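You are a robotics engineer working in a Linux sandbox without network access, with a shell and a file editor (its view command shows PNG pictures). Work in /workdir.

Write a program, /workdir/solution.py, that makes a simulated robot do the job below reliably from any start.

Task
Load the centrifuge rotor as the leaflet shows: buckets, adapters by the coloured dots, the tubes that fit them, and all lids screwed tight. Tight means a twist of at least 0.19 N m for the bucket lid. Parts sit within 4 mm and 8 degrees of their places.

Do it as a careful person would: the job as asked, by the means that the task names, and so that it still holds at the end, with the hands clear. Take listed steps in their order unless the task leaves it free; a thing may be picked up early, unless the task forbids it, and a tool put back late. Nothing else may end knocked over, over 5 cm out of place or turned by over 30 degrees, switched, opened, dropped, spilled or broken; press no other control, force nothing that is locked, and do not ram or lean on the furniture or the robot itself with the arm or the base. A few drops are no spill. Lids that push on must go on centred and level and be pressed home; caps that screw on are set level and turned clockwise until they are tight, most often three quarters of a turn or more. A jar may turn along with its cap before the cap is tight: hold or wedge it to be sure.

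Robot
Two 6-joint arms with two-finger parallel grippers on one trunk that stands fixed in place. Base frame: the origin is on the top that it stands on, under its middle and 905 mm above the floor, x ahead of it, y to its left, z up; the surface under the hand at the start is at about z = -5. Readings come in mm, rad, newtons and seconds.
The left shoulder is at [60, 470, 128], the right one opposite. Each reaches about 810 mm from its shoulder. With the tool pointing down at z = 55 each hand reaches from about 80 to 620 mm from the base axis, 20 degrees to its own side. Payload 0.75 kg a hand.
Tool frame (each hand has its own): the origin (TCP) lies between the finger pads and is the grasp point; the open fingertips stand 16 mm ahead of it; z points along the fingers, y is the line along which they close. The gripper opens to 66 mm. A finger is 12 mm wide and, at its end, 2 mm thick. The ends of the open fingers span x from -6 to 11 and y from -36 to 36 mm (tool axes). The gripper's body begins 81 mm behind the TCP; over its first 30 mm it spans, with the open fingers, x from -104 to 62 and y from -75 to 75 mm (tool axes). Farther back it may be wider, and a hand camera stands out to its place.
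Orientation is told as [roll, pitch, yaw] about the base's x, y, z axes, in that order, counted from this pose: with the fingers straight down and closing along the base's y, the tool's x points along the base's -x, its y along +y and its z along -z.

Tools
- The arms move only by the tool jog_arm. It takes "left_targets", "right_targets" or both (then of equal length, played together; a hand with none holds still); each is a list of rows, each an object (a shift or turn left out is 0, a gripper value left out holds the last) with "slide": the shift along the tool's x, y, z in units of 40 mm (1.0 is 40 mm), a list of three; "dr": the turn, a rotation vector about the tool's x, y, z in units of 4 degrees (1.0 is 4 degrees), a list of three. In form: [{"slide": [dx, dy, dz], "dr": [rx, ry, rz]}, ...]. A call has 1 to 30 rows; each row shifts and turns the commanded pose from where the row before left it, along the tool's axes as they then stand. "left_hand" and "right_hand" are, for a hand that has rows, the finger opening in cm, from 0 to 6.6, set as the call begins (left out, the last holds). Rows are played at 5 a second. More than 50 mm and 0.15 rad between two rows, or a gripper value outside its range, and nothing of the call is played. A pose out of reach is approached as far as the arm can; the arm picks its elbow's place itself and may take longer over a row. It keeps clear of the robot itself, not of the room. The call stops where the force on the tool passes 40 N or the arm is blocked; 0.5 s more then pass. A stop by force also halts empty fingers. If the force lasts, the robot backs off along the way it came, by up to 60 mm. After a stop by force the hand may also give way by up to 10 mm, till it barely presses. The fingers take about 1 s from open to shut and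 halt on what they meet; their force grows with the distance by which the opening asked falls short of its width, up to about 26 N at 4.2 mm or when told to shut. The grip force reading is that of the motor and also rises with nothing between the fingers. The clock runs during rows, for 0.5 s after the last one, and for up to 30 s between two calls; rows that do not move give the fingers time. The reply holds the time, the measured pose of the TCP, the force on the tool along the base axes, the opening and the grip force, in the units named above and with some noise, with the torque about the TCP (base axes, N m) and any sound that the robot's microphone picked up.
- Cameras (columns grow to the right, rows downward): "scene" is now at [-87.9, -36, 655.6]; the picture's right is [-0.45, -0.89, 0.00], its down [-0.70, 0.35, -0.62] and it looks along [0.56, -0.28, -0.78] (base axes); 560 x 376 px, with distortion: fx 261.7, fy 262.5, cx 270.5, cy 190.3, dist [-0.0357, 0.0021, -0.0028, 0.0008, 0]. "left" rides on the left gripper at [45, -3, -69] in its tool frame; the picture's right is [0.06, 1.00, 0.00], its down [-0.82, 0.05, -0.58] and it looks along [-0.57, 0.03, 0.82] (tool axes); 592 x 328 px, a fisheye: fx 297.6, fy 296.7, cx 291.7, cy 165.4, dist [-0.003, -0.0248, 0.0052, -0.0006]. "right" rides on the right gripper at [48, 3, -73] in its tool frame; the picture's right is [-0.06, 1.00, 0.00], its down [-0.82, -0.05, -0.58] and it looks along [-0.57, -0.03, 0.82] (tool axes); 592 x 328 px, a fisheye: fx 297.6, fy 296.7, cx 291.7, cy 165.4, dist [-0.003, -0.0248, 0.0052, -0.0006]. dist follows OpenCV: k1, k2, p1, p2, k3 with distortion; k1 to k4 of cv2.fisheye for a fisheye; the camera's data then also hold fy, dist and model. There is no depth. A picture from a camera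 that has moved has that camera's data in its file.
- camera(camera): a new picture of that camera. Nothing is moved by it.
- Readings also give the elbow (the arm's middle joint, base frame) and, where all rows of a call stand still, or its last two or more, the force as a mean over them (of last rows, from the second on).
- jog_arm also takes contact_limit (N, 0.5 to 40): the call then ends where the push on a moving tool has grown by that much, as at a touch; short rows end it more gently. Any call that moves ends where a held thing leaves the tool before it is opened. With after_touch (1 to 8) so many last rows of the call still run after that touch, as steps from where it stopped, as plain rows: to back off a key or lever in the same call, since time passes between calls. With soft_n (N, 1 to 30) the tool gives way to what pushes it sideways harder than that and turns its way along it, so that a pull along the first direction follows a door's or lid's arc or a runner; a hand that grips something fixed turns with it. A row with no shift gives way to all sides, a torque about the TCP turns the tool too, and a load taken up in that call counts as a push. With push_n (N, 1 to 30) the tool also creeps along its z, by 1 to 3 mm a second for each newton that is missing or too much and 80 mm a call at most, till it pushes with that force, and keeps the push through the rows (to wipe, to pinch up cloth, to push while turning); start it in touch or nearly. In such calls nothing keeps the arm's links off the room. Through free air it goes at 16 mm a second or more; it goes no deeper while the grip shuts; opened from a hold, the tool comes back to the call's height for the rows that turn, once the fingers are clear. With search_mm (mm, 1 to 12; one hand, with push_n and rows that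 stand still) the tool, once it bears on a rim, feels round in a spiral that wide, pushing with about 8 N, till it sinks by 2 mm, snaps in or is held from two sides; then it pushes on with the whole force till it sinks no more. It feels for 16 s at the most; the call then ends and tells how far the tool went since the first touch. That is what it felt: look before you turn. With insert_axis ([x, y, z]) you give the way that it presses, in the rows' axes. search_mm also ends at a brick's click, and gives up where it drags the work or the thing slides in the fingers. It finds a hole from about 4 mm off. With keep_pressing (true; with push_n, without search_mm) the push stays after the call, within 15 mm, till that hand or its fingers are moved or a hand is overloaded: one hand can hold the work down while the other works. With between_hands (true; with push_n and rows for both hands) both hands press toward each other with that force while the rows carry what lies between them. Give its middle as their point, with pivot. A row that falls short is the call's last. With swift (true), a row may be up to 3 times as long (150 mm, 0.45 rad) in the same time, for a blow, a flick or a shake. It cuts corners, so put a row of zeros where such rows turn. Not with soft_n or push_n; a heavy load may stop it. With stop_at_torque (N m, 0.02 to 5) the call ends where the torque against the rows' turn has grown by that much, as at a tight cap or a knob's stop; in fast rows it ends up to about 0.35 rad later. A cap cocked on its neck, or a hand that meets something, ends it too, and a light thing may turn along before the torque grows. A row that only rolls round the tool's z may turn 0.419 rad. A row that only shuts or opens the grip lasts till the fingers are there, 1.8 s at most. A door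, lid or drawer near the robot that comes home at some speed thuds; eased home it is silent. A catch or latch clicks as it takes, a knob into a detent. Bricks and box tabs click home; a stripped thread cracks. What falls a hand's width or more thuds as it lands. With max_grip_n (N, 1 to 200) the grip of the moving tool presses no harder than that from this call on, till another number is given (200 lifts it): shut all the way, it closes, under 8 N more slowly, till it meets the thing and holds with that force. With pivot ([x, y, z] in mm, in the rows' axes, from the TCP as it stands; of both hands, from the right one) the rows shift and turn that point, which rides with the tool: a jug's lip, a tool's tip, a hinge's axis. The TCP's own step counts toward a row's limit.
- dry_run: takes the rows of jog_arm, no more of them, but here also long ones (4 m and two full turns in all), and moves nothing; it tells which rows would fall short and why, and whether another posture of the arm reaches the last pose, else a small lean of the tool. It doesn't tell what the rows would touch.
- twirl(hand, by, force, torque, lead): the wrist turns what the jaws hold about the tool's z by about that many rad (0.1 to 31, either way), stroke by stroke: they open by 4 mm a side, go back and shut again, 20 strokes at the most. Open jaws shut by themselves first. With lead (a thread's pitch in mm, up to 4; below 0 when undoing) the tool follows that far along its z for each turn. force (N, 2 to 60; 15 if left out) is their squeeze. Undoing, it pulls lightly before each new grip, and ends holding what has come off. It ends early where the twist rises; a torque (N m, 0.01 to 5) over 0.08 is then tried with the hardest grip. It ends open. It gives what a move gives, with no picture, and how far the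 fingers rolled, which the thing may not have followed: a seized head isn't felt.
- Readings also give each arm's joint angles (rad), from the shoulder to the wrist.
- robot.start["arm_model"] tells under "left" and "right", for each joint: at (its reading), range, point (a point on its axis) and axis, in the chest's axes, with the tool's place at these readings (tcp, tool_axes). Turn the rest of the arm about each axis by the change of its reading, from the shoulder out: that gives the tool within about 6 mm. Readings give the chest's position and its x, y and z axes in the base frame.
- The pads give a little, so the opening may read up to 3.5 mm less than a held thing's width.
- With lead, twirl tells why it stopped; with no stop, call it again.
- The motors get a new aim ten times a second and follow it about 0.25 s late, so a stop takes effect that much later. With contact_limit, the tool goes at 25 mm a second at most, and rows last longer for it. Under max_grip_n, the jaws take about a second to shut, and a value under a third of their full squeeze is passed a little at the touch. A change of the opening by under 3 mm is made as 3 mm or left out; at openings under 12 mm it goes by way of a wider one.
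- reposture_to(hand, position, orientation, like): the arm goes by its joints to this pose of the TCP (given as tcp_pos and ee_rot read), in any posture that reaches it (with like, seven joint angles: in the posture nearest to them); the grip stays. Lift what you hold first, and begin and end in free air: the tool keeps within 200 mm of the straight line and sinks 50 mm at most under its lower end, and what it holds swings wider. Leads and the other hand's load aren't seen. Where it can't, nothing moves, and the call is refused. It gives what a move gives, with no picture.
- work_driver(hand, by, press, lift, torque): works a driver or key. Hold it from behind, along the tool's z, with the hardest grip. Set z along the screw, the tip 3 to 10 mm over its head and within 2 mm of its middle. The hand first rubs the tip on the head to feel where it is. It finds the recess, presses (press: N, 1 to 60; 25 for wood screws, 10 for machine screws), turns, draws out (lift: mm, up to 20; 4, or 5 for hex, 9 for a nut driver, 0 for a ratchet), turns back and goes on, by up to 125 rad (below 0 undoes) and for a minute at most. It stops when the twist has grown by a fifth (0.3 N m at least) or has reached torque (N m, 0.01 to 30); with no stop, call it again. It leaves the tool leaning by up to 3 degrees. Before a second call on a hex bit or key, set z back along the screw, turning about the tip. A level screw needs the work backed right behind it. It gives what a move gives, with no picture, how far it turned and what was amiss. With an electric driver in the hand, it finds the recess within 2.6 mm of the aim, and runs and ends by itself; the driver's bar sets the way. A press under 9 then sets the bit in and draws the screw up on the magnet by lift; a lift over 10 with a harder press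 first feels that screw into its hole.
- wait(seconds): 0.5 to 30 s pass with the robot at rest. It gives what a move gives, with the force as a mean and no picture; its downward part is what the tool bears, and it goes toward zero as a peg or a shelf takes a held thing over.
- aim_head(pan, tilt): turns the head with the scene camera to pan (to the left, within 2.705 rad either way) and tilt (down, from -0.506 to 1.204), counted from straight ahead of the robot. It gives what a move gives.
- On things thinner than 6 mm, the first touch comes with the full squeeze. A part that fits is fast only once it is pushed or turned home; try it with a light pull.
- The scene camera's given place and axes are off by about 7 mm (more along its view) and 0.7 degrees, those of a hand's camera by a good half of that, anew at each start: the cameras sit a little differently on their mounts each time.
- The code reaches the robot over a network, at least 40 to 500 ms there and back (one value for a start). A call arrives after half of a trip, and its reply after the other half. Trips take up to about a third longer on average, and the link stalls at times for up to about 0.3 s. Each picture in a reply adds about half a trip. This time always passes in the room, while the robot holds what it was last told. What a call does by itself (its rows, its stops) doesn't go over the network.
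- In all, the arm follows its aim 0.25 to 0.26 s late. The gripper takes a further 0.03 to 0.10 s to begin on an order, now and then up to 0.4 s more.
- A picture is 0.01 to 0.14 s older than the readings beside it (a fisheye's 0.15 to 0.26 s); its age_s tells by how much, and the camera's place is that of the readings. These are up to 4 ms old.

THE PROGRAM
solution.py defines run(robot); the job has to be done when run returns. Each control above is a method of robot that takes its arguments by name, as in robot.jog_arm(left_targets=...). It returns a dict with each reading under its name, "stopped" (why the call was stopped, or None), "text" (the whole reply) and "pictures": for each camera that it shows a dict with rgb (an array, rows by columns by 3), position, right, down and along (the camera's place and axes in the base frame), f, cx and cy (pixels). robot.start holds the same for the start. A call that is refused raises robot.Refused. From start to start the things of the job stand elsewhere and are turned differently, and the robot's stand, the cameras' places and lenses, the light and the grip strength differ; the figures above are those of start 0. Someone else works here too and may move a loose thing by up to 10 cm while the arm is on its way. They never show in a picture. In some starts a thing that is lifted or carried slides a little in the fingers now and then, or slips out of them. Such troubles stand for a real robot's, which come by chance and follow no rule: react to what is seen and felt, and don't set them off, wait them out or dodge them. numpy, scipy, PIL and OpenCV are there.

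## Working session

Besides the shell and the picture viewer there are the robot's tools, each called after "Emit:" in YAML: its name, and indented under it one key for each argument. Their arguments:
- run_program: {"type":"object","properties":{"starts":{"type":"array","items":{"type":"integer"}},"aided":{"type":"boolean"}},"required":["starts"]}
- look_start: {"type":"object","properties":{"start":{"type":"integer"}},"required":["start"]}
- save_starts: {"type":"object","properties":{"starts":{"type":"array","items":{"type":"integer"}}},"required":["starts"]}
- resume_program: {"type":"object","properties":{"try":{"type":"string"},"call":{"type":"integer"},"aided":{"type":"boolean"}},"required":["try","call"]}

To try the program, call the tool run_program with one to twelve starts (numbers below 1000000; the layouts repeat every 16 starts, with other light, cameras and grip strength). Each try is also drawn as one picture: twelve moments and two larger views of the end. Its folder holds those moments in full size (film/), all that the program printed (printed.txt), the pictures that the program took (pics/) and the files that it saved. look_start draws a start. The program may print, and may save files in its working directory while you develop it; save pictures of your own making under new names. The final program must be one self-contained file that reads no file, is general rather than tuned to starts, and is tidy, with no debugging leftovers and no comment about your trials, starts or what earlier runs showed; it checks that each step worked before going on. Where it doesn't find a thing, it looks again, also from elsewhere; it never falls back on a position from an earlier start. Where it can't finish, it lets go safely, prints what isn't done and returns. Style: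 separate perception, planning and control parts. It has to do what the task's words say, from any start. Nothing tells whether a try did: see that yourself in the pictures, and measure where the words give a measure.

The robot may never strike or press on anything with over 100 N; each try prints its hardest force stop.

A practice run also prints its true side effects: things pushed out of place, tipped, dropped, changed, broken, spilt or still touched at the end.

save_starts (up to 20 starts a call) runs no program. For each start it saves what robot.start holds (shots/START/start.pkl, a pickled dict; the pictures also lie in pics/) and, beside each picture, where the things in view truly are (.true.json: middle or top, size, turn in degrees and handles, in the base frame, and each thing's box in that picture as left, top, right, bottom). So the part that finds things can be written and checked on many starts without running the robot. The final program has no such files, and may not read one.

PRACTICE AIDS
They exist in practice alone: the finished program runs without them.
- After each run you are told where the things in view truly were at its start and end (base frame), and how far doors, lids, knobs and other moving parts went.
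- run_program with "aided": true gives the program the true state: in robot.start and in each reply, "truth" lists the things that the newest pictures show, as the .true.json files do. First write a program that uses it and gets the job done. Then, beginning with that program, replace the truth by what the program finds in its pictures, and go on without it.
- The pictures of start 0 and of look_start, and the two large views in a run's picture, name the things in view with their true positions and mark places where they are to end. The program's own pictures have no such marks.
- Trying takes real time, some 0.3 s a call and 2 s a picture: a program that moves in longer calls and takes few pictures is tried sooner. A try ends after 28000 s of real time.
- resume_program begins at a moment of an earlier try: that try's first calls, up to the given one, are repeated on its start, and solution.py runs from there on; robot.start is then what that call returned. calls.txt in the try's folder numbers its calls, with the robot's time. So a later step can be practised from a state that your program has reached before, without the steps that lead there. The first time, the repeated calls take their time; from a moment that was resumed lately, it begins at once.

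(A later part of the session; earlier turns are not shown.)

```bash
cd /workdir && cat src/a_geometry.py src/b_parts.py
```

```text
"""Load a swing-out centrifuge rotor: buckets, adapters, tubes, then the lids, screwed tight.

Lengths are in mm and angles in rad; a pose is a 4x4 matrix. The world frame is the robot's
base frame with z = 0 on the tray. A part's own frame has its origin in the middle of its foot.
"""
from dataclasses import dataclass

import cv2
import numpy as np
from scipy.linalg import block_diag
from scipy.spatial.transform import Rotation

# ======================================================================================
# Geometry
# ======================================================================================

UP = np.array([0.0, 0.0, 1.0])
DOWN = np.diag([-1.0, 1.0, -1.0])


def norm(vector):
    return np.linalg.norm(vector, axis=-1)


def unit(vector):
    vector = np.asarray(vector, float)
    return vector / (norm(vector)[..., None] + 1e-12)


def wrap(angle):
    return (angle + np.pi) % (2 * np.pi) - np.pi


def bearing(vector):
    return np.arctan2(vector[1], vector[0])


def rot_x(angle):
    c, s = np.cos(angle), np.sin(angle)
    return np.array([[1, 0, 0], [0, c, -s], [0, s, c]])


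def rot_y(angle):
    c, s = np.cos(angle), np.sin(angle)
    return np.array([[c, 0, s], [0, 1, 0], [-s, 0, c]])


def rot_z(angle):
    c, s = np.cos(angle), np.sin(angle)
    return np.array([[c, -s, 0], [s, c, 0], [0, 0, 1]])


def make_pose(rotation=np.eye(3), position=(0, 0, 0)):
    pose = np.eye(4)
    pose[:3, :3], pose[:3, 3] = rotation, position
    return pose


def shift(x=0.0, y=0.0, z=0.0):
    return make_pose(position=(x, y, z))


def spin(angle):
    return make_pose(rot_z(angle))


def inverse(pose):
    return make_pose(pose[:3, :3].T, -pose[:3, :3].T @ pose[:3, 3])


def apply(pose, points):
    return np.asarray(points, float) @ pose[:3, :3].T + pose[:3, 3]


def nudged(pose, step):
    """The pose shifted by step[:3] and turned about its own origin by step[3:]."""
    turn = cv2.Rodrigues(np.asarray(step[3:], float))[0]
    return make_pose(turn @ pose[:3, :3], pose[:3, 3] + step[:3])


def offset(pose, reference):
    """The step that nudges the reference onto the pose."""
    turn = Rotation.from_matrix(pose[:3, :3] @ reference[:3, :3].T).as_rotvec()
    return np.r_[pose[:3, 3] - reference[:3, 3], turn]


def step_map(rotation, lever):
    """Maps a small step to what it is at the end of the lever, then turns it by the rotation."""
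    matrix = np.eye(6)
    matrix[:3, 3:] = np.cross(lever, np.eye(3))
    return np.kron(np.eye(2), rotation) @ matrix


def slant(pose, reference=np.eye(4)):
    """The angle between the z axes of two poses."""
    return np.arccos(np.clip(pose[:3, 2] @ reference[:3, 2], -1, 1))


def grid(*axes):
    return np.stack(np.meshgrid(*axes), -1).reshape(-1, len(axes))


# ======================================================================================
# The robot's arms
# ======================================================================================

UPPER_ARM = np.array([59.55, 0.0, 300.0])
FOREARM = 300.0
HAND_LENGTH = 199.7
FLANGE = np.array([[0.0, 0, 1], [0, 1, 0], [-1, 0, 0]])
JOINT_MIN = np.array([-3.0, -1.3, 0.42, -2.6, 0.2, -2.98])
JOINT_MAX = np.array([3.0, 1.19, 2.9, 2.6, 2.16, 2.98])
SHOULDERS = {"left": np.array([60.0, 470, 128]), "right": np.array([60.0, -470, 128])}
FULL_OPENING = 66.0
FINGER_OUTLINE = np.array([[-34, 9, -70], [-2, 0, 16], [9, 0, 16], [9, 2, 16], [16, 18, -20],
                           [20, 22, -22], [21, 40, -22], [23, 48, -32], [30, 60, -70]])


def forward(joints):
    """The tool's pose as seen from the shoulder."""
    upper = rot_z(joints[0]) @ rot_y(joints[1])
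    fore = upper @ rot_y(joints[2] - np.pi / 2)
    tool = fore @ rot_x(joints[3]) @ rot_y(joints[4]) @ rot_x(joints[5]) @ FLANGE
    return make_pose(tool, upper @ UPPER_ARM + fore[:, 0] * FOREARM + tool[:, 2] * HAND_LENGTH)


def backward(tool):
    """The joint angles for a tool pose; the elbow comes out straight if it is too far."""
    wrist = tool[:3, 3] - tool[:3, 2] * HAND_LENGTH
    upper, kink = norm(UPPER_ARM), np.arctan2(UPPER_ARM[0], UPPER_ARM[2])
    cosine = (wrist @ wrist - upper ** 2 - FOREARM ** 2) / (2 * upper * FOREARM)
    bend = np.arccos(np.clip(cosine, -1, 1))
    waist = bearing(wrist)
    shoulder = (np.arctan2(norm(wrist[:2]), wrist[2]) - kink
                - np.arctan2(FOREARM * np.sin(bend), upper + FOREARM * np.cos(bend)))
    fore = rot_z(waist) @ rot_y(shoulder + bend + kink - np.pi / 2)
    hand = fore.T @ tool[:3, :3] @ FLANGE.T
    return np.array([waist, shoulder, bend + kink, np.arctan2(hand[1, 0], -hand[2, 0]),
                     np.arccos(np.clip(hand[0, 0], -1, 1)), np.arctan2(hand[0, 1], hand[0, 2])])


# ======================================================================================
# The parts
# ======================================================================================

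ANY, DARKER, LIGHTER = 0, -1, 1


@dataclass(frozen=True)
class Shape:
    """A round part. An edge's cue tells how the picture changes on crossing it inward."""
    colour: str
    barrels: tuple      # (bottom, top, radius); the first has the colour and is gripped
    rings: tuple        # round edges: (height, radius, cue)
    walls: tuple        # side outlines: (bottom, top, radius, cue)

    @property
    def height(self):
        return self.barrels[0][1]

    @property
    def radius(self):
        return self.barrels[0][2]


def adapter_shape(colour, bore):
    return Shape(colour, ((3, 90, 21.5),),
                 ((90, 21.5, ANY), (90, bore, DARKER), (2.6, 21.3, ANY)), ((4, 88, 21.5, ANY),))


def tube_shape(cap, body):
    return Shape("orange", ((104, 114.5, cap), (2, 104, body)),
                 ((114.5, cap, ANY), (104, cap, ANY)), ((15, 100, body, ANY),))


SHAPES = {
    "rotor": Shape("dark", ((2, 10.2, 99.7),), ((10.2, 99.7, ANY), (1.7, 99.7, DARKER)), ()),
    "bucket": Shape("dark", ((67, 78, 24.5), (3.1, 67, 25.6)),
                    ((78, 23.2, DARKER), (3.1, 25.6, ANY)), ((5, 64, 25.6, DARKER),)),
    "blue adapter": adapter_shape("blue", 15.4),
    "yellow adapter": adapter_shape("yellow", 9.1),
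    "wide tube": tube_shape(16.8, 13.8),
    "slim tube": tube_shape(10.8, 7.8),
    "lid": Shape("pale", ((11.4, 61.2, 27.2), (0, 11.4, 28.6)),
                 ((61.2, 27.2, ANY), (0, 28.6, DARKER), (11.4, 28.6, LIGHTER)),
                 ((14, 60, 27.2, ANY),)),
}
WANTED = {"rotor": 1, "blue adapter": 2, "yellow adapter": 2, "wide tube": 2, "slim tube": 2,
          "bucket": 4, "lid": 4}

PIN_HEIGHT, PIN_RADIUS, PIN_END = 45.7, 3.5, 35.6
HUB_HALF, HUB_TOP = 35.4, 67.3
DOT_PLACE, DOT_RADIUS = 24.0, 7.85
FORK_INNER, FORK_OUTER, FORK_END = 27.4, 36.6, 85.0
SLOT_PLACE = 68.0
RACK_FLOOR, RACK_TOP = 4.0, 40.0


def ring_edges(height, radius, cue, count, centre=(0, 0)):
    """Edge samples are rows of point, tangent, inward direction and cue."""
    angle = np.arange(count) * 2 * np.pi / count
    c, s, zero = np.cos(angle), np.sin(angle), np.zeros(count)
    return np.stack([centre[0] + radius * c, centre[1] + radius * s, zero + height,
                     -s, c, zero, -c, -s, zero, zero + cue], 1)


def line_edges(start, end, inward, cue, count):
    rest = np.r_[unit(np.subtract(end, start)), inward, cue]
    return np.hstack([np.linspace(start, end, count), np.tile(rest, (count, 1))])


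def wall_edges(bottom, top, radius, cue, eye, count):
    spread = np.arccos(min(radius / (norm(eye[:2]) + 1e-9), 1))
    sides = [rot_z(bearing(eye) + sign * spread)[:, 0] for sign in (1, -1)]
    return np.vstack([line_edges(side * radius + UP * bottom, side * radius + UP * top,
                                 -side, cue, count) for side in sides])


def moved_edges(pose, edges):
    turn = pose[:3, :3].T
    return np.hstack([apply(pose, edges[:, :3]), edges[:, 3:6] @ turn, edges[:, 6:9] @ turn,
                      edges[:, 9:]])


def pin_edges(eye):
    edges = []
    for sign in (1, -1):
        pin = make_pose(rot_x(sign * np.pi / 2), UP * PIN_HEIGHT)
        sides = wall_edges(28, PIN_END - 1, PIN_RADIUS, ANY, apply(inverse(pin), eye), 5)
        edges.append(moved_edges(pin, np.vstack([sides, ring_edges(PIN_END, PIN_RADIUS, ANY, 8)])))
    return np.vstack(edges)


def hub_edges():
    quarter = [ring_edges(HUB_TOP + 0.3, DOT_RADIUS, ANY, 16, (DOT_PLACE, 0)),
               line_edges((HUB_HALF, -23, HUB_TOP), (HUB_HALF, 23, HUB_TOP), (-1, 0, 0), LIGHTER, 9)]
    for y, inward in ((FORK_INNER, 1), (FORK_OUTER, -1), (-FORK_INNER, -1), (-FORK_OUTER, 1)):
        quarter.append(line_edges((41, y, HUB_TOP), (56, y, HUB_TOP), (0, inward, 0), LIGHTER, 4))
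    return np.vstack([moved_edges(spin(k * np.pi / 2), np.vstack(quarter)) for k in range(4)])


HUB_EDGES = hub_edges()
HUB_BOXES = [(30, HUB_TOP, -HUB_HALF, HUB_HALF, -HUB_HALF, HUB_HALF)] + [
    (42, HUB_TOP, *box) for band in ((FORK_INNER, FORK_OUTER), (-FORK_OUTER, -FORK_INNER))
    for box in ((-FORK_END, FORK_END, *band), (*band, -FORK_END, FORK_END))]


def edges_of(kind, eye):
    """All edge samples of a part as seen from the eye, both in the part's frame."""
    shape = SHAPES[kind]
    edges = [ring_edges(*ring, int(24 + 0.8 * ring[1])) for ring in shape.rings]
    edges += [wall_edges(*wall, eye, 12) for wall in shape.walls]
    if kind == "bucket":
        edges.append(pin_edges(eye))
    if kind == "rotor":
        edges.append(HUB_EDGES)
    return np.vstack(edges)


def hidden_by(kind, points, eye, margin):
    """Which of the points the part, swollen by the margin, hides from the eye."""
    ray = eye - points + 1e-9

    def slab(axis, low, high):
        ends = (np.array([[low - margin], [high + margin]]) - points[:, axis]) / ray[:, axis]
        return ends.min(0), ends.max(0)

    def disc(radius):
        a, b = (ray[:, :2] ** 2).sum(1), (ray[:, :2] * points[:, :2]).sum(1)
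        c = (points[:, :2] ** 2).sum(1) - (radius + margin) ** 2
        root = np.sqrt(np.maximum(b * b - a * c, 0))
        return (-b - root) / a, (-b + root) / a

    solids = [(slab(2, bottom, top), disc(radius)) for bottom, top, radius in SHAPES[kind].barrels]
    if kind == "rotor":
        solids += [(slab(2, *box[:2]), slab(0, *box[2:4]), slab(1, *box[4:])) for box in HUB_BOXES]
    hidden = np.zeros(len(points), bool)
    for spans in map(np.array, solids):
        hidden |= np.maximum(spans[:, 0].max(0), 0) < np.minimum(spans[:, 1].min(0), 1)
    return hidden
```

```bash
cd /workdir && cat src/c_perception.py
```

```text
# ======================================================================================
# Perception
# ======================================================================================


class Lens:
    """Maps points in a camera's frame to pixels."""

    def __init__(self, picture):
        self.focal = np.array([picture["f"], picture.get("fy", picture["f"])])
        self.centre = np.array([picture["cx"], picture["cy"]])
        self.terms = np.r_[picture.get("dist", ()), np.zeros(5)]
        self.fisheye = picture.get("model") == "fisheye"

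    def project(self, points):
        k = self.terms
        if self.fisheye:
            radius = np.hypot(points[..., 0], points[..., 1]) + 1e-9
            angle = np.arctan2(radius, points[..., 2])
            a2 = np.minimum(angle ** 2, 2.2)
            bent = angle * (1 + a2 * (k[0] + a2 * (k[1] + a2 * (k[2] + a2 * k[3]))))
            flat = points[..., :2] * (bent / radius)[..., None]
        else:
            depth = np.maximum(points[..., 2], 1)
            x, y = points[..., 0] / depth, points[..., 1] / depth
            r2 = np.minimum(x * x + y * y, 4)
            gain = 1 + r2 * (k[0] + r2 * (k[1] + r2 * k[4]))
            flat = np.stack([x * gain + 2 * k[2] * x * y + k[3] * (r2 + 2 * x * x),
                             y * gain + 2 * k[3] * x * y + k[2] * (r2 + 2 * y * y)], -1)
        return flat * self.focal + self.centre


def sample(image, pixels):
    """The image's values at pixels given in an array of any shape."""
    shape = pixels.shape[:-1]
    table = pixels.reshape(-1, shape[-1], 2).astype(np.float32)
    values = cv2.remap(image, table, None, cv2.INTER_LINEAR, borderMode=cv2.BORDER_REPLICATE)
    return values.reshape(shape + image.shape[2:])


def ramp(value, low, high):
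    return np.clip((value - low) / (high - low), 0, 1)


def step_strength(step, cue):
    """How strongly colour steps agree with their edges' cues."""
    return np.where(cue == ANY, norm(step), cue * step.sum(-1) / np.sqrt(3))


@dataclass
class Outline:
    """Visible edge samples: points in the camera's frame, their pixels and inward normals."""
    points: np.ndarray
    pixels: np.ndarray
    normals: np.ndarray
    cues: np.ndarray


class View:
    """One picture, white-balanced, with the rig and the reading that it was taken at."""

    def __init__(self, picture, rig, reading, opening=None):
        self.lens, self.rig, self.reading = Lens(picture), rig, reading
        image = cv2.GaussianBlur(np.asarray(picture["rgb"], np.float32), (0, 0), 0.7)
        some = image[::4, ::4].reshape(-1, 3)
        white = np.median(some[some.sum(1) >= np.percentile(some.sum(1), 60)], 0)
        self.image = image * (140 / (white + 1))
        self.grain = np.percentile(norm(self.image[::4, 2::4] - self.image[::4, :-2:4]), 40) / 2
        rows, columns = np.indices(image.shape[:2])
        self.usable = np.zeros(image.shape[:2], np.uint8)
        self.usable[4:-4, 4:-4] = 1
        if self.lens.fisheye:
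            radius = np.hypot(columns - self.lens.centre[0], rows - self.lens.centre[1])
            self.usable[radius > image.shape[1] / 2] = 0
        if opening is not None:
            self._blank_fingers(opening)

    def _blank_fingers(self, opening):
        outline = np.vstack(np.linspace(FINGER_OUTLINE, np.roll(FINGER_OUTLINE, -1, 0), 8, axis=1))
        for side in (1, -1):
            finger = apply(inverse(self.rig.mount()), (outline + [0, opening / 2, 0]) * [1, side, 1])
            polygon = [np.round(self.lens.project(finger)).astype(np.int32)]
            cv2.fillPoly(self.usable, polygon, 0)
            cv2.polylines(self.usable, polygon, True, 0, 7)

    def likeness(self, colour):
        """How much each pixel looks like the named colour, from 0 to 1."""
        red, green, blue = np.log(self.image + 8).transpose(2, 0, 1)
        grey = self.image.mean(2)
        if colour == "yellow":
            return ramp(green - blue, 0.15, 0.7) * ramp(red - green, 0.5, 0.35)
        if colour == "orange":
            return ramp(red - green, 0.25, 0.55)
        if colour == "blue":
            return ramp(blue - red, 0.3, 0.8) * ramp(grey, 5, 15)
        plain = ramp(np.abs(blue - red), 0.7, 0.45)
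        if colour == "dark":
            return ramp(grey, 100, 45) * np.maximum(plain, ramp(grey, 25, 15))
        return ramp(self.image[..., 2] - self.image[..., 0], -6, 9) * ramp(grey, 55, 75) * plain

    def outline(self, kind, seen_at, others=(), edges=None):
        """The visible edges of a part; others are (kind, pose) pairs, all in the camera's frame."""
        eye = inverse(seen_at)[:3, 3]
        edges = edges_of(kind, eye) if edges is None else edges
        edges = moved_edges(seen_at, edges[~hidden_by(kind, edges[:, :3], eye, -0.3)])
        if len(edges):
            edges = edges[sample(self.usable, self.lens.project(edges[:, :3])) > 0]
        for other, pose in others if len(edges) else ():
            back = inverse(pose)
            edges = edges[~hidden_by(other, apply(back, edges[:, :3]), back[:3, 3], 1.0)]
        points = edges[:, :3]
        pixels = self.lens.project(points)
        normals = unit((self.lens.project(points + 0.1 * edges[:, 3:6]) - pixels)[:, ::-1] * [-1, 1])
        inward = self.lens.project(points + 0.1 * edges[:, 6:9]) - pixels
        normals *= np.where((inward * normals).sum(1) < 0, -1, 1)[:, None]
        return Outline(points, pixels, normals, edges[:, 9])

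    def contrast(self, pixels, normals, cues, blur):
        """How well the picture bears out edges at these pixels, from 0 to 1 for each."""
        image = np.sqrt(cv2.GaussianBlur(self.image, (0, 0), blur))
        step = sample(image, pixels + 1.5 * blur * normals) - sample(image, pixels - 1.5 * blur * normals)
        strength = np.maximum(step_strength(step, cues), 0)
        return strength / (strength + 1.5) * sample(self.usable, pixels)

    def align(self, outlines, origin, covariance):
        """The likely rigid motion about the origin that best lays the outlines on the picture."""
        points, normals, cues = (np.concatenate([getattr(o, name) for o in outlines])
                                 for name in ("points", "normals", "cues"))
        some = slice(None, None, len(points) // 160 + 1)
        values, vectors = np.linalg.eigh(covariance)
        root = vectors * np.sqrt(np.maximum(values, 0))
        random = np.random.default_rng(0)
        best = np.zeros((1, 6))
        for count, spread, blur in ((1500, 1.2, 3.0), (600, 0.35, 2.0), (400, 0.15, 1.3), (300, 0.07, 1.0)):
            draws = best[random.integers(len(best), size=count)] + spread * random.normal(size=(count, 6))
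            draws = np.vstack([best, np.zeros(6), draws])
            steps = draws @ root.T
            turns = Rotation.from_rotvec(steps[:, 3:]).as_matrix().transpose(0, 2, 1)
            moved = (points[some] - origin) @ turns + (origin + steps[:, None, :3])
            score = self.contrast(self.lens.project(moved), normals[some], cues[some], blur).mean(1)
            best = draws[np.argsort(0.002 * (draws ** 2).sum(1) - score)[:8]]
        return nudged(shift(*origin), root @ best[0]) @ shift(*-origin)

    def nearest_edges(self, outline, reach):
        """For each sample, the distance along its normal to an edge, and that edge's weight."""
        steps = np.arange(-reach - 1, reach + 1.01, 0.5)
        line = outline.pixels[:, None] + outline.normals[:, None] * steps[:, None]
        along = (outline.normals[:, ::-1] * [-1, 1])[:, None]
        profile = sum(sample(self.image, line + along * a) for a in (-1.5, -0.5, 0.5, 1.5)) / 4
        strength = step_strength((profile[:, 3:] - profile[:, :-3]) / 1.5, outline.cues[:, None])
        places = (steps[4:-1] + steps[1:-4]) / 2
        before, here, after = strength[:, :-2], strength[:, 1:-1], strength[:, 2:]
        peaks = np.where((here >= before) & (here > after), here * np.exp(-(places / reach) ** 2), 0)
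        best = np.arange(len(peaks)), peaks.argmax(1)
        bend = np.minimum(before[best] - 2 * here[best] + after[best], -1e-9)
        distance = places[best[1]] + 0.25 * np.clip((before[best] - after[best]) / bend, -1, 1)
        floor = 0.7 + 1.2 * self.grain
        return distance, ramp(here[best], floor, floor + 4) * (peaks[best] > 0)

    def evidence(self, outline, seen_at, reach):
        """What the edges say about a part's pose: information, pull and the share that matches."""
        distance, weight = self.nearest_edges(outline, reach)
        slope = np.stack([((self.lens.project(outline.points + 0.01 * axis) - outline.pixels)
                           * outline.normals).sum(1) / 0.01 for axis in np.eye(3)], 1)
        rows = np.hstack([slope, np.cross(outline.points - seen_at[:3, 3], slope)])
        weighted = rows * (weight / (1 + (3.5 * distance / reach) ** 2) / 0.7 ** 2)[:, None]
        information, pull = rows.T @ weighted, weighted.T @ distance
        middle = outline.points.mean(0)
        blur = block_diag(np.eye(3) * (0.1 + 0.001 * norm(middle)) ** 2
                          + np.outer(middle, middle) * 0.007 ** 2, np.eye(3) * 0.004 ** 2)
        to_origin = step_map(np.eye(3), seen_at[:3, 3] - middle)
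        soften = np.linalg.inv(np.eye(6) + information @ to_origin @ blur @ to_origin.T)
        return soften @ information, soften @ pull, np.mean(weight * (np.abs(distance) < 1.3))

    def fit(self, kind, seen_at, covariance, others):
        """Fit one part to the edges near it; gives its pose and the share of its edges that match."""
        start, match = seen_at, 0.0
        for reach in (6, 4, 2.5, 2):
            outline = self.outline(kind, seen_at, others)
            if len(outline.cues) < 20:
                return seen_at, 0.0
            information, pull, match = self.evidence(outline, seen_at, reach)
            pull = pull + information @ offset(seen_at, start)
            seen_at = nudged(start, np.linalg.solve(np.eye(6) + covariance @ information, covariance @ pull))
        return seen_at, match

    def silhouette_scores(self, kind, camera, feet, axes):
        """How well the part's colour fills its silhouette, for many places and axes at once."""
        bottom, top, radius = SHAPES[kind].barrels[0]
        bottom = bottom if kind.endswith("tube") else 0
        middles = feet + axes * (bottom + top) / 2
        to_eye = camera[:3, 3] - middles
        axes = axes * np.where((to_eye * axes).sum(1) < 0, -1, 1)[:, None]
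        across = unit(np.cross(axes, to_eye))
        frames = np.stack([np.cross(across, axes), across, axes], 1)
        arc, wall = np.linspace(-1.3, 1.3, 7), np.linspace(-0.8, 0.8, 4)
        angle = np.r_[arc, arc + np.pi, np.full(4, 1.5), np.full(4, -1.5)]
        pattern = np.stack([np.cos(angle), np.sin(angle), np.r_[-np.ones(7), np.ones(7), wall, wall]], 1)
        band = np.maximum(1.3 * norm(to_eye) / self.lens.focal[0], 3.5)[:, None, None]
        likeness = self.likeness(SHAPES[kind].colour)

        def look(sizes):
            pixels = self.lens.project(apply(inverse(camera), middles[:, None] + (pattern * sizes) @ frames))
            return sample(likeness, pixels), sample(self.usable, pixels)

        size = np.array([radius, radius, (top - bottom) / 2])
        (inner, _), (outer, usable), (core, _) = look(size - band), look(size + band), look(size / 2)
        return ((inner - outer) * usable).mean(1) * np.sqrt(core.mean(1))

    def pin_turn(self, seen_at, others):
        """The turn of a bucket about its axis that puts its pins where the picture shows them."""
        turns, scores = np.radians(np.arange(-90, 90, 3)), []
        for turn in turns:
            pose = seen_at @ spin(turn)
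            pins = self.outline("bucket", pose, others, pin_edges(inverse(pose)[:3, 3]))
            distance, weight = self.nearest_edges(pins, 2.5) if len(pins.cues) else (0, 0)
            scores.append(np.sum(weight * np.exp(-np.square(distance) / 2) - 0.25))
        return turns[np.argmax(scores)]


class HeadRig:
    """The scene camera; its values are how far it truly sits from its given place."""
    DOUBT = np.array([7, 7, 12, 0.012, 0.012, 0.012])
    DRIFT = np.array([0.5, 0.5, 0.5, 0.001, 0.001, 0.001])

    def __init__(self):
        self.values = np.zeros(6)
        self.slots = None

    def camera(self, reading, change=0.0):
        return reading @ nudged(np.eye(4), self.values + change)


class HandRig:
    """An arm with its camera; its values are the errors of joints, base, camera mount and tool."""
    DOUBT = np.repeat([0.012, 0.045, 6, 0.006, 3.5, 0.005, 0.5, 0.002], 3)
    DRIFT = np.repeat([1e-4, 2e-4, 0.05, 1e-4, 0.02, 2e-5, 0, 0], 3)
    SAG = slice(18, 24)

    def __init__(self, shoulder, given_mount):
        self.shoulder, self.given_mount = shoulder, given_mount
        self.values = np.zeros(24)
        self.slots = None

    def mount(self, change=0.0):
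        return nudged(self.given_mount, (self.values + change)[12:18])

    def tool(self, joints, change=0.0):
        values = self.values + change
        base = nudged(shift(*self.shoulder), values[6:12])
        return nudged(base @ forward(joints + values[:6]), values[self.SAG])

    def camera(self, joints, change=0.0):
        return self.tool(joints, change) @ self.mount(change)

    def joints(self, tool):
        """The joint readings at which the tool truly has this pose."""
        base = nudged(shift(*self.shoulder), self.values[6:12])
        return backward(inverse(base) @ nudged(tool, -self.values[self.SAG])) - self.values[:6]

    def reaches(self, tool, spare=0.0):
        joints = self.joints(tool)
        return bool(np.all(joints > JOINT_MIN + spare) and np.all(joints < JOINT_MAX - spare / 3))


class Thing:
    """A part on the bench, in the hand or in the rotor."""

    def __init__(self, kind, pose, slots):
        self.kind, self.shape, self.pose, self.slots = kind, SHAPES[kind], pose, slots
        self.held = False
        self.seated = False

    @property
    def top(self):
        return apply(self.pose, UP * self.shape.height)

    @property
    def middle(self):
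        return apply(self.pose, UP * self.shape.height / 2)


class World:
    """Estimates the poses of the things and the errors of the rigs together (a Kalman filter)."""
    MATCH = 0.3

    def __init__(self, rigs):
        self.covariance = np.zeros((0, 0))
        self.things = []
        for rig in rigs:
            rig.slots = self._allot(rig.DOUBT)

    def _allot(self, doubt):
        first = len(self.covariance)
        self.covariance = block_diag(self.covariance, np.diag(np.square(doubt)))
        return np.arange(first, first + len(doubt))

    def _forget(self, slots, covariance):
        self.covariance[slots] = self.covariance[:, slots] = 0
        self.covariance[np.ix_(slots, slots)] = covariance

    def of_kind(self, kind):
        return [thing for thing in self.things if thing.kind == kind]

    def add(self, kind, pose):
        thing = Thing(kind, pose, self._allot(np.ones(6)))
        self.things.append(thing)
        return thing

    def loosen(self, thing, doubt, frame=None):
        """Trust the thing's pose only to within the doubt, given along and about the frame's axes."""
        frame = shift(*thing.pose[:3, 3]) if frame is None else frame
        spread = step_map(frame[:3, :3], apply(inverse(frame), thing.pose[:3, 3])) * doubt
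        self._forget(thing.slots, spread @ spread.T)

    def widen(self, thing, doubt):
        self.covariance[thing.slots, thing.slots] += np.square(doubt)

    def loosen_standing(self, thing, distance):
        lean = 0.015 if thing.kind.endswith("tube") else 0.001
        self.loosen(thing, [distance, distance, 0.3, lean, lean, 0.08])

    def _in_camera(self, view, change):
        """The things' poses in the camera's frame if the estimate were changed so."""
        back = inverse(view.rig.camera(view.reading, change[view.rig.slots]))
        riding = inverse(view.rig.camera(view.reading))
        return {thing: (riding if thing.held else back) @ nudged(thing.pose, change[thing.slots])
                for thing in self.things}

    @staticmethod
    def _camera_slope(view, change):
        camera = view.rig.camera(view.reading, change)
        return camera, np.stack([offset(view.rig.camera(view.reading, change + 1e-5 * axis), camera) / 1e-5
                                 for axis in np.eye(len(change))], 1)

    @staticmethod
    def _in_front(thing, seen_at):
        """The other things that may hide some of this one."""
        def cone(body):
            middle = apply(seen_at[body], UP * body.shape.height / 2)
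            size = np.hypot(body.shape.radius + 10, body.shape.height / 2)
            return unit(middle), np.arcsin(min(size / norm(middle), 1))

        axis, width = cone(thing)
        cones = {other: cone(other) for other in seen_at if other is not thing}
        return [(other.kind, seen_at[other]) for other, (towards, wide) in cones.items()
                if towards @ axis > np.cos(width + wide)]

    def _outlines(self, view, seen_at, things):
        outlines = {thing: view.outline(thing.kind, seen_at[thing], self._in_front(thing, seen_at))
                    for thing in things}
        return {thing: outline for thing, outline in outlines.items() if len(outline.cues) >= 20}

    def _first_guess(self, view, sought):
        """Lay the outlines roughly on the picture where the estimate is too unsure to follow edges."""
        rig = view.rig
        seen_at = self._in_camera(view, np.zeros(len(self.covariance)))
        camera, slope = self._camera_slope(view, 0 * rig.values)
        into_camera = step_map(camera[:3, :3].T, np.zeros(3))
        slope = into_camera @ slope
        doubt = slope @ self.covariance[np.ix_(rig.slots, rig.slots)] @ slope.T
        if np.trace(doubt[3:, 3:]) > 0.012 ** 2 or np.trace(doubt[:3, :3]) > 3.0 ** 2:
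            outlines = self._outlines(view, seen_at, [t for t in self.things if not t.held])
            if outlines:
                motion = view.align(outlines.values(), np.zeros(3), doubt)
                seen_at = {thing: pose if thing.held else motion @ pose for thing, pose in seen_at.items()}
        for thing, outline in self._outlines(view, seen_at, sought).items():
            doubt = into_camera @ self.covariance[np.ix_(thing.slots, thing.slots)] @ into_camera.T
            seen_at[thing] = view.align([outline], seen_at[thing][:3, 3], doubt) @ seen_at[thing]
        return seen_at

    def _weigh(self, view, evidence, seen_at, change):
        """One Gauss-Newton step on the estimate's change; also gives the covariance after it."""
        rig, size = view.rig, len(change)
        camera, slope = self._camera_slope(view, change[rig.slots])
        expected = self._in_camera(view, change)
        information, pull = np.zeros((size, size)), np.zeros(size)
        for thing, (weight, towards, _) in evidence.items():
            by_rig = -step_map(camera[:3, :3].T, camera[:3, :3] @ expected[thing][:3, 3]) @ slope
            rows = np.hstack([by_rig * (not thing.held), step_map(camera[:3, :3].T, np.zeros(3))])
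            slots = np.r_[rig.slots, thing.slots]
            miss = offset(expected[thing], seen_at[thing]) - rows @ change[slots]
            information[np.ix_(slots, slots)] += rows.T @ weight @ rows
            pull[slots] += rows.T @ (towards - weight @ miss)
        after = np.linalg.solve(np.eye(size) + self.covariance @ information, self.covariance)
        return after @ pull, (after + after.T) / 2

    def observe(self, view, sought=()):
        """Correct the estimate by one picture; tells how well each thing in view matches it."""
        rig = view.rig
        self.covariance[rig.slots, rig.slots] += rig.DRIFT ** 2
        if isinstance(rig, HandRig):
            before = rig.tool(view.reading)
            rig.values[rig.SAG] = 0
            self._forget(rig.slots[rig.SAG], np.diag(rig.DOUBT[rig.SAG] ** 2))
            for thing in self.things:
                if thing.held:
                    thing.pose = rig.tool(view.reading) @ inverse(before) @ thing.pose
        seen_at = self._first_guess(view, sought)
        change, matches, things = np.zeros(len(self.covariance)), {}, self.things
        for reach, least in ((6, 0), (4, 0), (2.5, self.MATCH - 0.05), (2, self.MATCH)):
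            evidence = {thing: view.evidence(outline, seen_at[thing], reach)
                        for thing, outline in self._outlines(view, seen_at, things).items()}
            matches.update({thing: found[2] for thing, found in evidence.items()})
            things = [thing for thing in evidence if matches[thing] >= least]
            for _ in range(2):
                change, after = self._weigh(view, {t: evidence[t] for t in things}, seen_at, change)
            seen_at = self._in_camera(view, change)
        if max(matches.values(), default=0) > self.MATCH + 0.1:
            self.covariance = after
            rig.values += change[rig.slots]
            for thing in self.things:
                thing.pose = rig.camera(view.reading) @ seen_at[thing]
        return matches

    def aim_pins(self, view, bucket):
        seen_at = self._in_camera(view, np.zeros(len(self.covariance)))
        bucket.pose = bucket.pose @ spin(view.pin_turn(seen_at[bucket], self._in_front(bucket, seen_at)))

    def search(self, view, kind, spots, ignore=()):
        """Poses of standing parts of this kind at spots that no known thing takes up, best first."""
        shape, camera = SHAPES[kind], view.rig.camera(view.reading)
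        known = [thing for thing in self.things if thing not in ignore]
        for other in known:
            spots = spots[norm(spots - other.middle[:2]) > other.shape.radius + shape.radius - 6]
        others = [(other.kind, inverse(camera) @ other.pose) for other in known]
        feet = np.c_[spots, np.full(len(spots), RACK_FLOOR if kind.endswith("tube") else 0)]
        scores = view.silhouette_scores(kind, camera, feet, np.tile(UP, (len(feet), 1)))
        freedom = step_map(camera[:3, :3].T, np.zeros(3)) * [5, 5, 2, 0.01, 0.01, 0.05]
        found = []
        for _ in range(10):
            best = scores.argmax()
            if scores[best] < 0.08:
                break
            pose, colour = shift(*feet[best]), scores[best]
            if kind == "rotor":
                pose, colour = self._read_dots(view, camera, pose)
            seen_at, match = view.fit(kind, inverse(camera) @ pose, freedom @ freedom.T, others)
            if match > 0.6 and colour > (0.08 if kind == "lid" else 0.25):
                found.append((match + colour / 2, camera @ seen_at))
            scores[norm(feet - feet[best]) < 1.2 * shape.radius + 5] = 0
        poses = []
        for _, pose in sorted(found, key=lambda entry: -entry[0]):
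            pose = make_pose(rot_z(bearing(pose[:, 0])), (*pose[:2, 3], feet[0, 2]))
            if all(norm(pose[:2, 3] - other[:2, 3]) > 1.8 * shape.radius for other in poses):
                poses.append(pose)
        return poses

    @staticmethod
    def _read_dots(view, camera, pose):
        """The rotor's pose with the blue dots on its x axis, and how clearly the dots show."""
        tries = grid(np.arange(-10, 11, 2), np.arange(-10, 11, 2), np.radians(np.arange(-90, 90, 3)))
        dot = ring_edges(0, DOT_RADIUS * 0.6, ANY, 6)[:, :3]
        scores = 0
        for quarter, colour in enumerate(("blue", "yellow") * 2):
            angle = tries[:, 2] + quarter * np.pi / 2
            centres = np.c_[tries[:, 0] + DOT_PLACE * np.cos(angle), tries[:, 1] + DOT_PLACE * np.sin(angle),
                            np.full(len(tries), HUB_TOP)]
            pixels = view.lens.project(apply(inverse(camera) @ pose, centres[:, None] + dot))
            scores = scores + sample(view.likeness(colour), pixels).mean(1) / 4
        x, y, yaw = tries[np.argmax(scores)]
        return pose @ shift(x, y) @ spin(yaw), np.max(scores)
```

```bash
cd /workdir && cat src/d_planning.py
```

```text
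# ======================================================================================
# Planning
# ======================================================================================


@dataclass(frozen=True)
class Handling:
    """How a kind of part is gripped and put into the rotor."""
    depth: float        # of the finger pads below its top
    width: float        # of the grip that holds it
    opening: float      # of the fingers round it
    seat: float         # of its foot above the foot of what carries it
    mouth: float        # above its seat, where it begins to enter


HANDLING = {
    "bucket": Handling(9, 51.5, 66, 12, 56),
    "blue adapter": Handling(5, 42.5, 62, 4, 74),
    "yellow adapter": Handling(5, 42.5, 62, 4, 74),
    "wide tube": Handling(5, 32.7, 54, 6, 84),
    "slim tube": Handling(5, 20.7, 44, 6, 84),
    "lid": Handling(11, 55.5, 66, 73.5, 4.5),
}
LOADS = (("bucket", "blue adapter", "wide tube", "lid"), ("bucket", "yellow adapter", "slim tube", "lid"))
TILTS = np.radians([0, 5, 10, 15, 20, 25, 30, 35, 40, 45, -10, -20, -30, -40, -45])
HEADINGS = np.radians(np.arange(0, 360, 15))
HOVER = 55.0
SPARE = 0.15


class Slot:
    """One of the rotor's four places, with the parts that it is to get and those that it has."""

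    def __init__(self, rotor, quarter):
        self.rotor, self.quarter = rotor, quarter
        self.kinds = LOADS[quarter % 2]
        self.parts = []
        self.tight = False

    @property
    def frame(self):
        return self.rotor.pose @ spin(self.quarter * np.pi / 2) @ shift(SLOT_PLACE)

    def seat(self, kind):
        level = self.kinds.index(kind)
        below = self.frame if level == 0 else self.parts[level == 2].pose
        return below @ shift(z=HANDLING[kind].seat)


@dataclass
class Move:
    """Carry a part into a slot or, to take it up afresh, to a free spot on the tray."""
    cost: float
    side: str
    part: Thing
    tilt: float
    take: float         # the hand's heading about the part's axis where it is taken
    put: float          # and about the axis of its place
    slot: Slot = None
    spot: np.ndarray = None

    @property
    def place(self):
        return self.slot.seat(self.part.kind) if self.slot else self.spot


def grasp(kind, heading, tilt, deeper=0.0):
    """The tool's pose in the frame of the part that it grips."""
    height = SHAPES[kind].height - HANDLING[kind].depth - deeper
    pads = shift(0 if kind == "lid" else -2, 0, -9)
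    return make_pose(rot_z(heading) @ rot_y(-tilt) @ DOWN, UP * height) @ pads


def hand_points(opening):
    """Points on the outside of the hand, in the tool's frame."""
    fingers = [grid(xs, (opening / 2 + out) * np.array([-1, 1]), [z]) for xs, out, z in
               (((-3, 9), 2, 16), ((-9, 13), 10, -2), ((-16, 20), 22, -20), ((-24, 24), 45, -35))]
    return np.vstack(fingers + [grid((25, 65), (-20, 20), [-58]),
                                grid(np.linspace(-104, 62, 5), np.linspace(-75, 75, 5), [-81]),
                                grid((-110, 62), (-75, 75), [-140])])


def part_points(part):
    """Points on the outside of a part, in its frame."""
    rings = [(z, radius) for bottom, top, radius in part.shape.barrels for z in (bottom, top)]
    rings += [(PIN_HEIGHT - PIN_RADIUS, PIN_END)] * (part.kind == "bucket")
    return np.vstack([ring_edges(z, radius, ANY, 10)[:, :3] for z, radius in rings])


def stance_of(rig, tool):
    """The wrist's position, the hand's swing from the arm's own direction, its pitch and its lean."""
    wrist = apply(tool, -UP * HAND_LENGTH)
    heading, pitch, lean = Rotation.from_matrix(tool[:3, :3] @ DOWN).as_euler("ZYX")
    return np.r_[wrist, wrap(heading - bearing(wrist - rig.shoulder)), pitch, lean]


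def tool_at(rig, stance):
    heading = stance[3] + bearing(stance[:3] - rig.shoulder)
    rotation = rot_z(heading) @ rot_y(stance[4]) @ rot_x(stance[5]) @ DOWN
    return make_pose(rotation, stance[:3]) @ shift(z=HAND_LENGTH)


def between(rig, start, goal, step):
    """Evenly spaced tool poses that lead from the start to the goal."""
    a, b = stance_of(rig, start), stance_of(rig, goal)
    count = int(max(norm(goal[:3, 3] - start[:3, 3]) / step, norm(b[3:] - a[3:]) / 0.12)) + 1
    return [tool_at(rig, stance) for stance in np.linspace(a, b, count + 1)[1:]]


class Planner:
    """Chooses arms, grasps and routes from what the world's estimate holds."""

    def __init__(self, world, rigs):
        self.world, self.rigs = world, rigs
        self.fixtures = [(0, 0, 60, 900)] + [(*rig.shoulder[:2], 85, 170) for rig in rigs.values()]
        self.tray = None
        self.spots = np.zeros((0, 2))

    def map_tray(self):
        """Take the tray's direction, its free area and the rack from where the parts stand."""
        places = np.array([thing.middle[:2] for thing in self.world.things], np.float32)
        across = np.linalg.svd(places - places.mean(0))[2][1]
        self.tray = shift(*self.world.of_kind("rotor")[0].middle[:2]) @ spin(bearing(across * np.sign(across[0])))
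        hull = cv2.convexHull(places)
        spots = grid(*(np.arange(low, high, 15.0) for low, high in zip(places.min(0), places.max(0))))
        self.spots = np.array([spot for spot in spots if cv2.pointPolygonTest(hull, spot.tolist(), True) > -8])
        self.fixtures += [(*thing.middle[:2], 42, RACK_TOP) for thing in self.world.things
                          if thing.kind.endswith("tube")]

    def obstacles(self, ignore=()):
        """Upright cylinders (x, y, radius, top) that cover all that stands about."""
        discs = list(self.fixtures)
        for thing in self.world.things:
            if thing in ignore:
                continue
            radius = max(barrel[2] for barrel in thing.shape.barrels)
            for x, y, z in np.linspace(thing.pose[:3, 3], thing.top, 4 if slant(thing.pose) > 0.2 else 2):
                discs.append((x, y, radius, z + radius * np.sin(slant(thing.pose))))
            if thing.kind == "bucket":
                discs.append((*thing.middle[:2], PIN_END, thing.middle[2] + 11))
            if thing.kind == "rotor":
                discs.append((*thing.middle[:2], np.hypot(FORK_END, FORK_OUTER), HUB_TOP))
        return np.array(discs)

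    def sink(self, tool, points, discs, margin):
        """How far the tool must rise to lift the points, given in its frame, over all near them."""
        points = apply(tool, points)
        near = norm(points[:, None, :2] - discs[:, :2]) < discs[:, 2] + margin
        heights = (near * discs[:, 3]).max(1)
        if self.tray is not None:
            ahead, left, _ = apply(inverse(self.tray), points).T
            # A shelf runs along the tray's far side, and the leaflet stands at its left end.
            heights = np.maximum(heights, np.where(ahead > 215, 900, np.where(left > 480, 240, 0)))
        return np.max(heights - points[:, 2])

    def route(self, side, start, goal, points, ignore=()):
        """Tool poses that carry the points over all in between, or None if out of reach."""
        rig, discs = self.rigs[side], self.obstacles(ignore)
        line = [start] + between(rig, start, goal, 22)
        own = np.array([tool[2, 3] for tool in line])
        need = own + [max(self.sink(tool, points, discs, 12) + 14, 0) for tool in line]
        need = np.maximum(need, np.maximum(np.r_[need[1:], 0], np.r_[0, need[:-1]]))
        arch = np.minimum(np.maximum.accumulate(need), np.maximum.accumulate(need[::-1])[::-1])
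        raised = [shift(z=lift) @ tool for lift, tool in zip(arch - own, line)]
        if not all(rig.reaches(tool, -0.03) for tool in raised):
            return None
        return between(rig, start, raised[0], 18) + raised[1:] + between(rig, raised[-1], goal, 12)

    def resting_pose(self, side, outward, height):
        """The hand drawn in, with the arm turned outward by this angle."""
        rig = self.rigs[side]
        wrist = rig.shoulder + rot_z(outward * np.sign(rig.shoulder[1])) @ [240, 0, 0]
        return tool_at(rig, np.r_[wrist[:2], height + HAND_LENGTH, 0, 0, 0])

    def viewpoint(self, side, targets, swing, tilt=0.0, lean=0.0):
        """A free tool pose, held so, whose camera looks at the first of the targets that allows one."""
        rig, discs = self.rigs[side], self.obstacles()
        for target in targets:
            heading = bearing(target - rig.shoulder) + swing
            for distance in (120, 160, 200):
                tool = (make_pose(rot_z(heading) @ rot_y(-tilt) @ rot_x(lean) @ DOWN, target)
                        @ shift(0.3 * distance, 0, -distance))
                if rig.reaches(tool, 0.35) and self.sink(tool, hand_points(FULL_OPENING), discs, 30) < -35:
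                    return tool
        return None

    def _heading_costs(self, side, kind, place, tilt, lift, discs, liked_swing=0.0):
        """For each heading, the cost of gripping a part at this place; infinite where it can't be."""
        rig, costs = self.rigs[side], np.full(len(HEADINGS), np.inf)
        points = hand_points(HANDLING[kind].opening)
        if norm(place[:2, 3] - rig.shoulder[:2]) < 800:
            for index, heading in enumerate(HEADINGS):
                tool = place @ grasp(kind, heading, tilt)
                poses = (shift(z=lift) @ tool, tool, tool @ shift(z=-HOVER))
                if (tool[2, 2] < -0.6 and abs(tool[2, 1]) < 0.2 and all(rig.reaches(p, SPARE) for p in poses)
                        and self.sink(tool, points, discs, 4) < -2):
                    costs[index] = (0.02 * abs(stance_of(rig, tool)[3] - liked_swing)
                                    + 0.2 * (self.sink(tool, points, discs, 15) > -2))
        return costs

    def _direct(self, side, part, start, slot=None, spot=None):
        """The cheapest way for one arm to carry the part from the start pose, or None."""
        kind = part.kind
        place = slot.seat(kind) if slot else spot
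        around_start = self.obstacles([part])
        around_place = self.obstacles([part] + (slot.parts if slot else []))
        tops = [thing.top[2] for thing in self.world.things if thing.seated]
        lift = max(tops + [HUB_TOP]) + 18 - place[2, 3] if slot else 60
        screwed = kind == "lid" and slot is not None
        for tilt in TILTS:
            take = self._heading_costs(side, kind, start, tilt, 60, around_start)
            if np.isinf(take).all():
                continue
            put = self._heading_costs(side, kind, place, tilt, lift, around_place, 1.5 * screwed)
            costs = take[:, None] + put
            if kind == "bucket":
                costs += 0.3 * np.abs(np.cos(2 * HEADINGS))[:, None]    # the camera sees a pin best aslant
                if slot:
                    costs[np.abs(np.sin(HEADINGS[:, None] - HEADINGS)) > 0.01] = np.inf
            for i, j in zip(*np.unravel_index(np.argsort(costs, None)[:3], costs.shape)):
                if np.isinf(costs[i, j]):
                    break
                held = grasp(kind, HEADINGS[i], tilt)
                points = np.vstack([hand_points(HANDLING[kind].width), apply(inverse(held), part_points(part))])
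                above = shift(z=lift) @ place @ grasp(kind, HEADINGS[j], tilt)
                route = self.route(side, start @ held, above, points, [part])
                if route and all(self.rigs[side].reaches(tool, SPARE / 2) for tool in route):
                    awkward = (tilt / (0.25 if screwed else 0.6)) ** 2
                    return Move(costs[i, j] + awkward, side, part, tilt, HEADINGS[i], HEADINGS[j], slot, spot)
        return None

    def _relays(self, part, slot):
        """First legs of ways that set the part down on the tray nearer to the slot."""
        discs = self.obstacles([part])
        room = (norm(self.spots[:, None] - discs[:, :2]) - discs[:, 2]).min(1)
        spots = self.spots[room > part.shape.radius + 18]
        reach = {side: np.maximum(norm(spots - rig.shoulder[:2]), 450) for side, rig in self.rigs.items()}
        for first in self.rigs if len(spots) else ():
            for second in self.rigs:
                best = np.argmin(np.maximum(reach[first], reach[second] + 30) + 0.05 * norm(spots - part.middle[:2]))
                spot = shift(*spots[best])
                last = self._direct(second, part, spot, slot)
                move = last and self._direct(first, part, part.pose, spot=spot)
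                if move:
                    move.cost += last.cost + 0.8
                    yield move

    def best_move(self, slot, side_costs):
        """The best next move toward the slot's next part, or None."""
        kind = slot.kinds[len(slot.parts)]
        parts = [part for part in self.world.of_kind(kind) if not part.seated]
        moves = [move for part in parts for side in self.rigs
                 if (move := self._direct(side, part, part.pose, slot))]
        if not kind.endswith("tube") and all(move.cost > 0.8 for move in moves):
            moves += [move for part in parts for move in self._relays(part, slot)]
        return min(moves, key=lambda move: move.cost + side_costs[move.side], default=None)

    def turning_room(self, side, lid, tool, held):
        """How far the tool, which has the pose held in the lid's frame, can turn the lid clockwise."""
        rig, discs = self.rigs[side], self.obstacles([lid])
        roll = rig.joints(tool)[5]
        for angle in np.arange(0.1, 6.3, 0.1):
            turned = tool @ inverse(held) @ spin(-angle) @ held
            before, roll = roll, rig.joints(turned)[5]
            if roll < before or not rig.reaches(turned) or self.sink(turned, hand_points(FULL_OPENING), discs, 3) > 0:
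                break
        return angle - 0.1

    def stroke(self, side, lid):
        """The grasp from which the seated lid can be turned farthest, or None."""
        rig, discs = self.rigs[side], self.obstacles([lid])
        for deeper, tilt in ((0, 0), (14, 0), (14, 0.06), (10, 0.12), (5, 0.2), (0, 0.3)):
            grasps = [grasp("lid", heading, tilt, deeper) for heading in HEADINGS]
            grasps = [held for held in grasps if rig.reaches(lid.pose @ held, 0.04)
                      and self.sink(lid.pose @ held, hand_points(FULL_OPENING), discs, 3) < 0]
            rooms = [self.turning_room(side, lid, lid.pose @ held, held) for held in grasps]
            if max(rooms, default=0) > 1.2:
                return grasps[np.argmax(rooms)]
        return None
```

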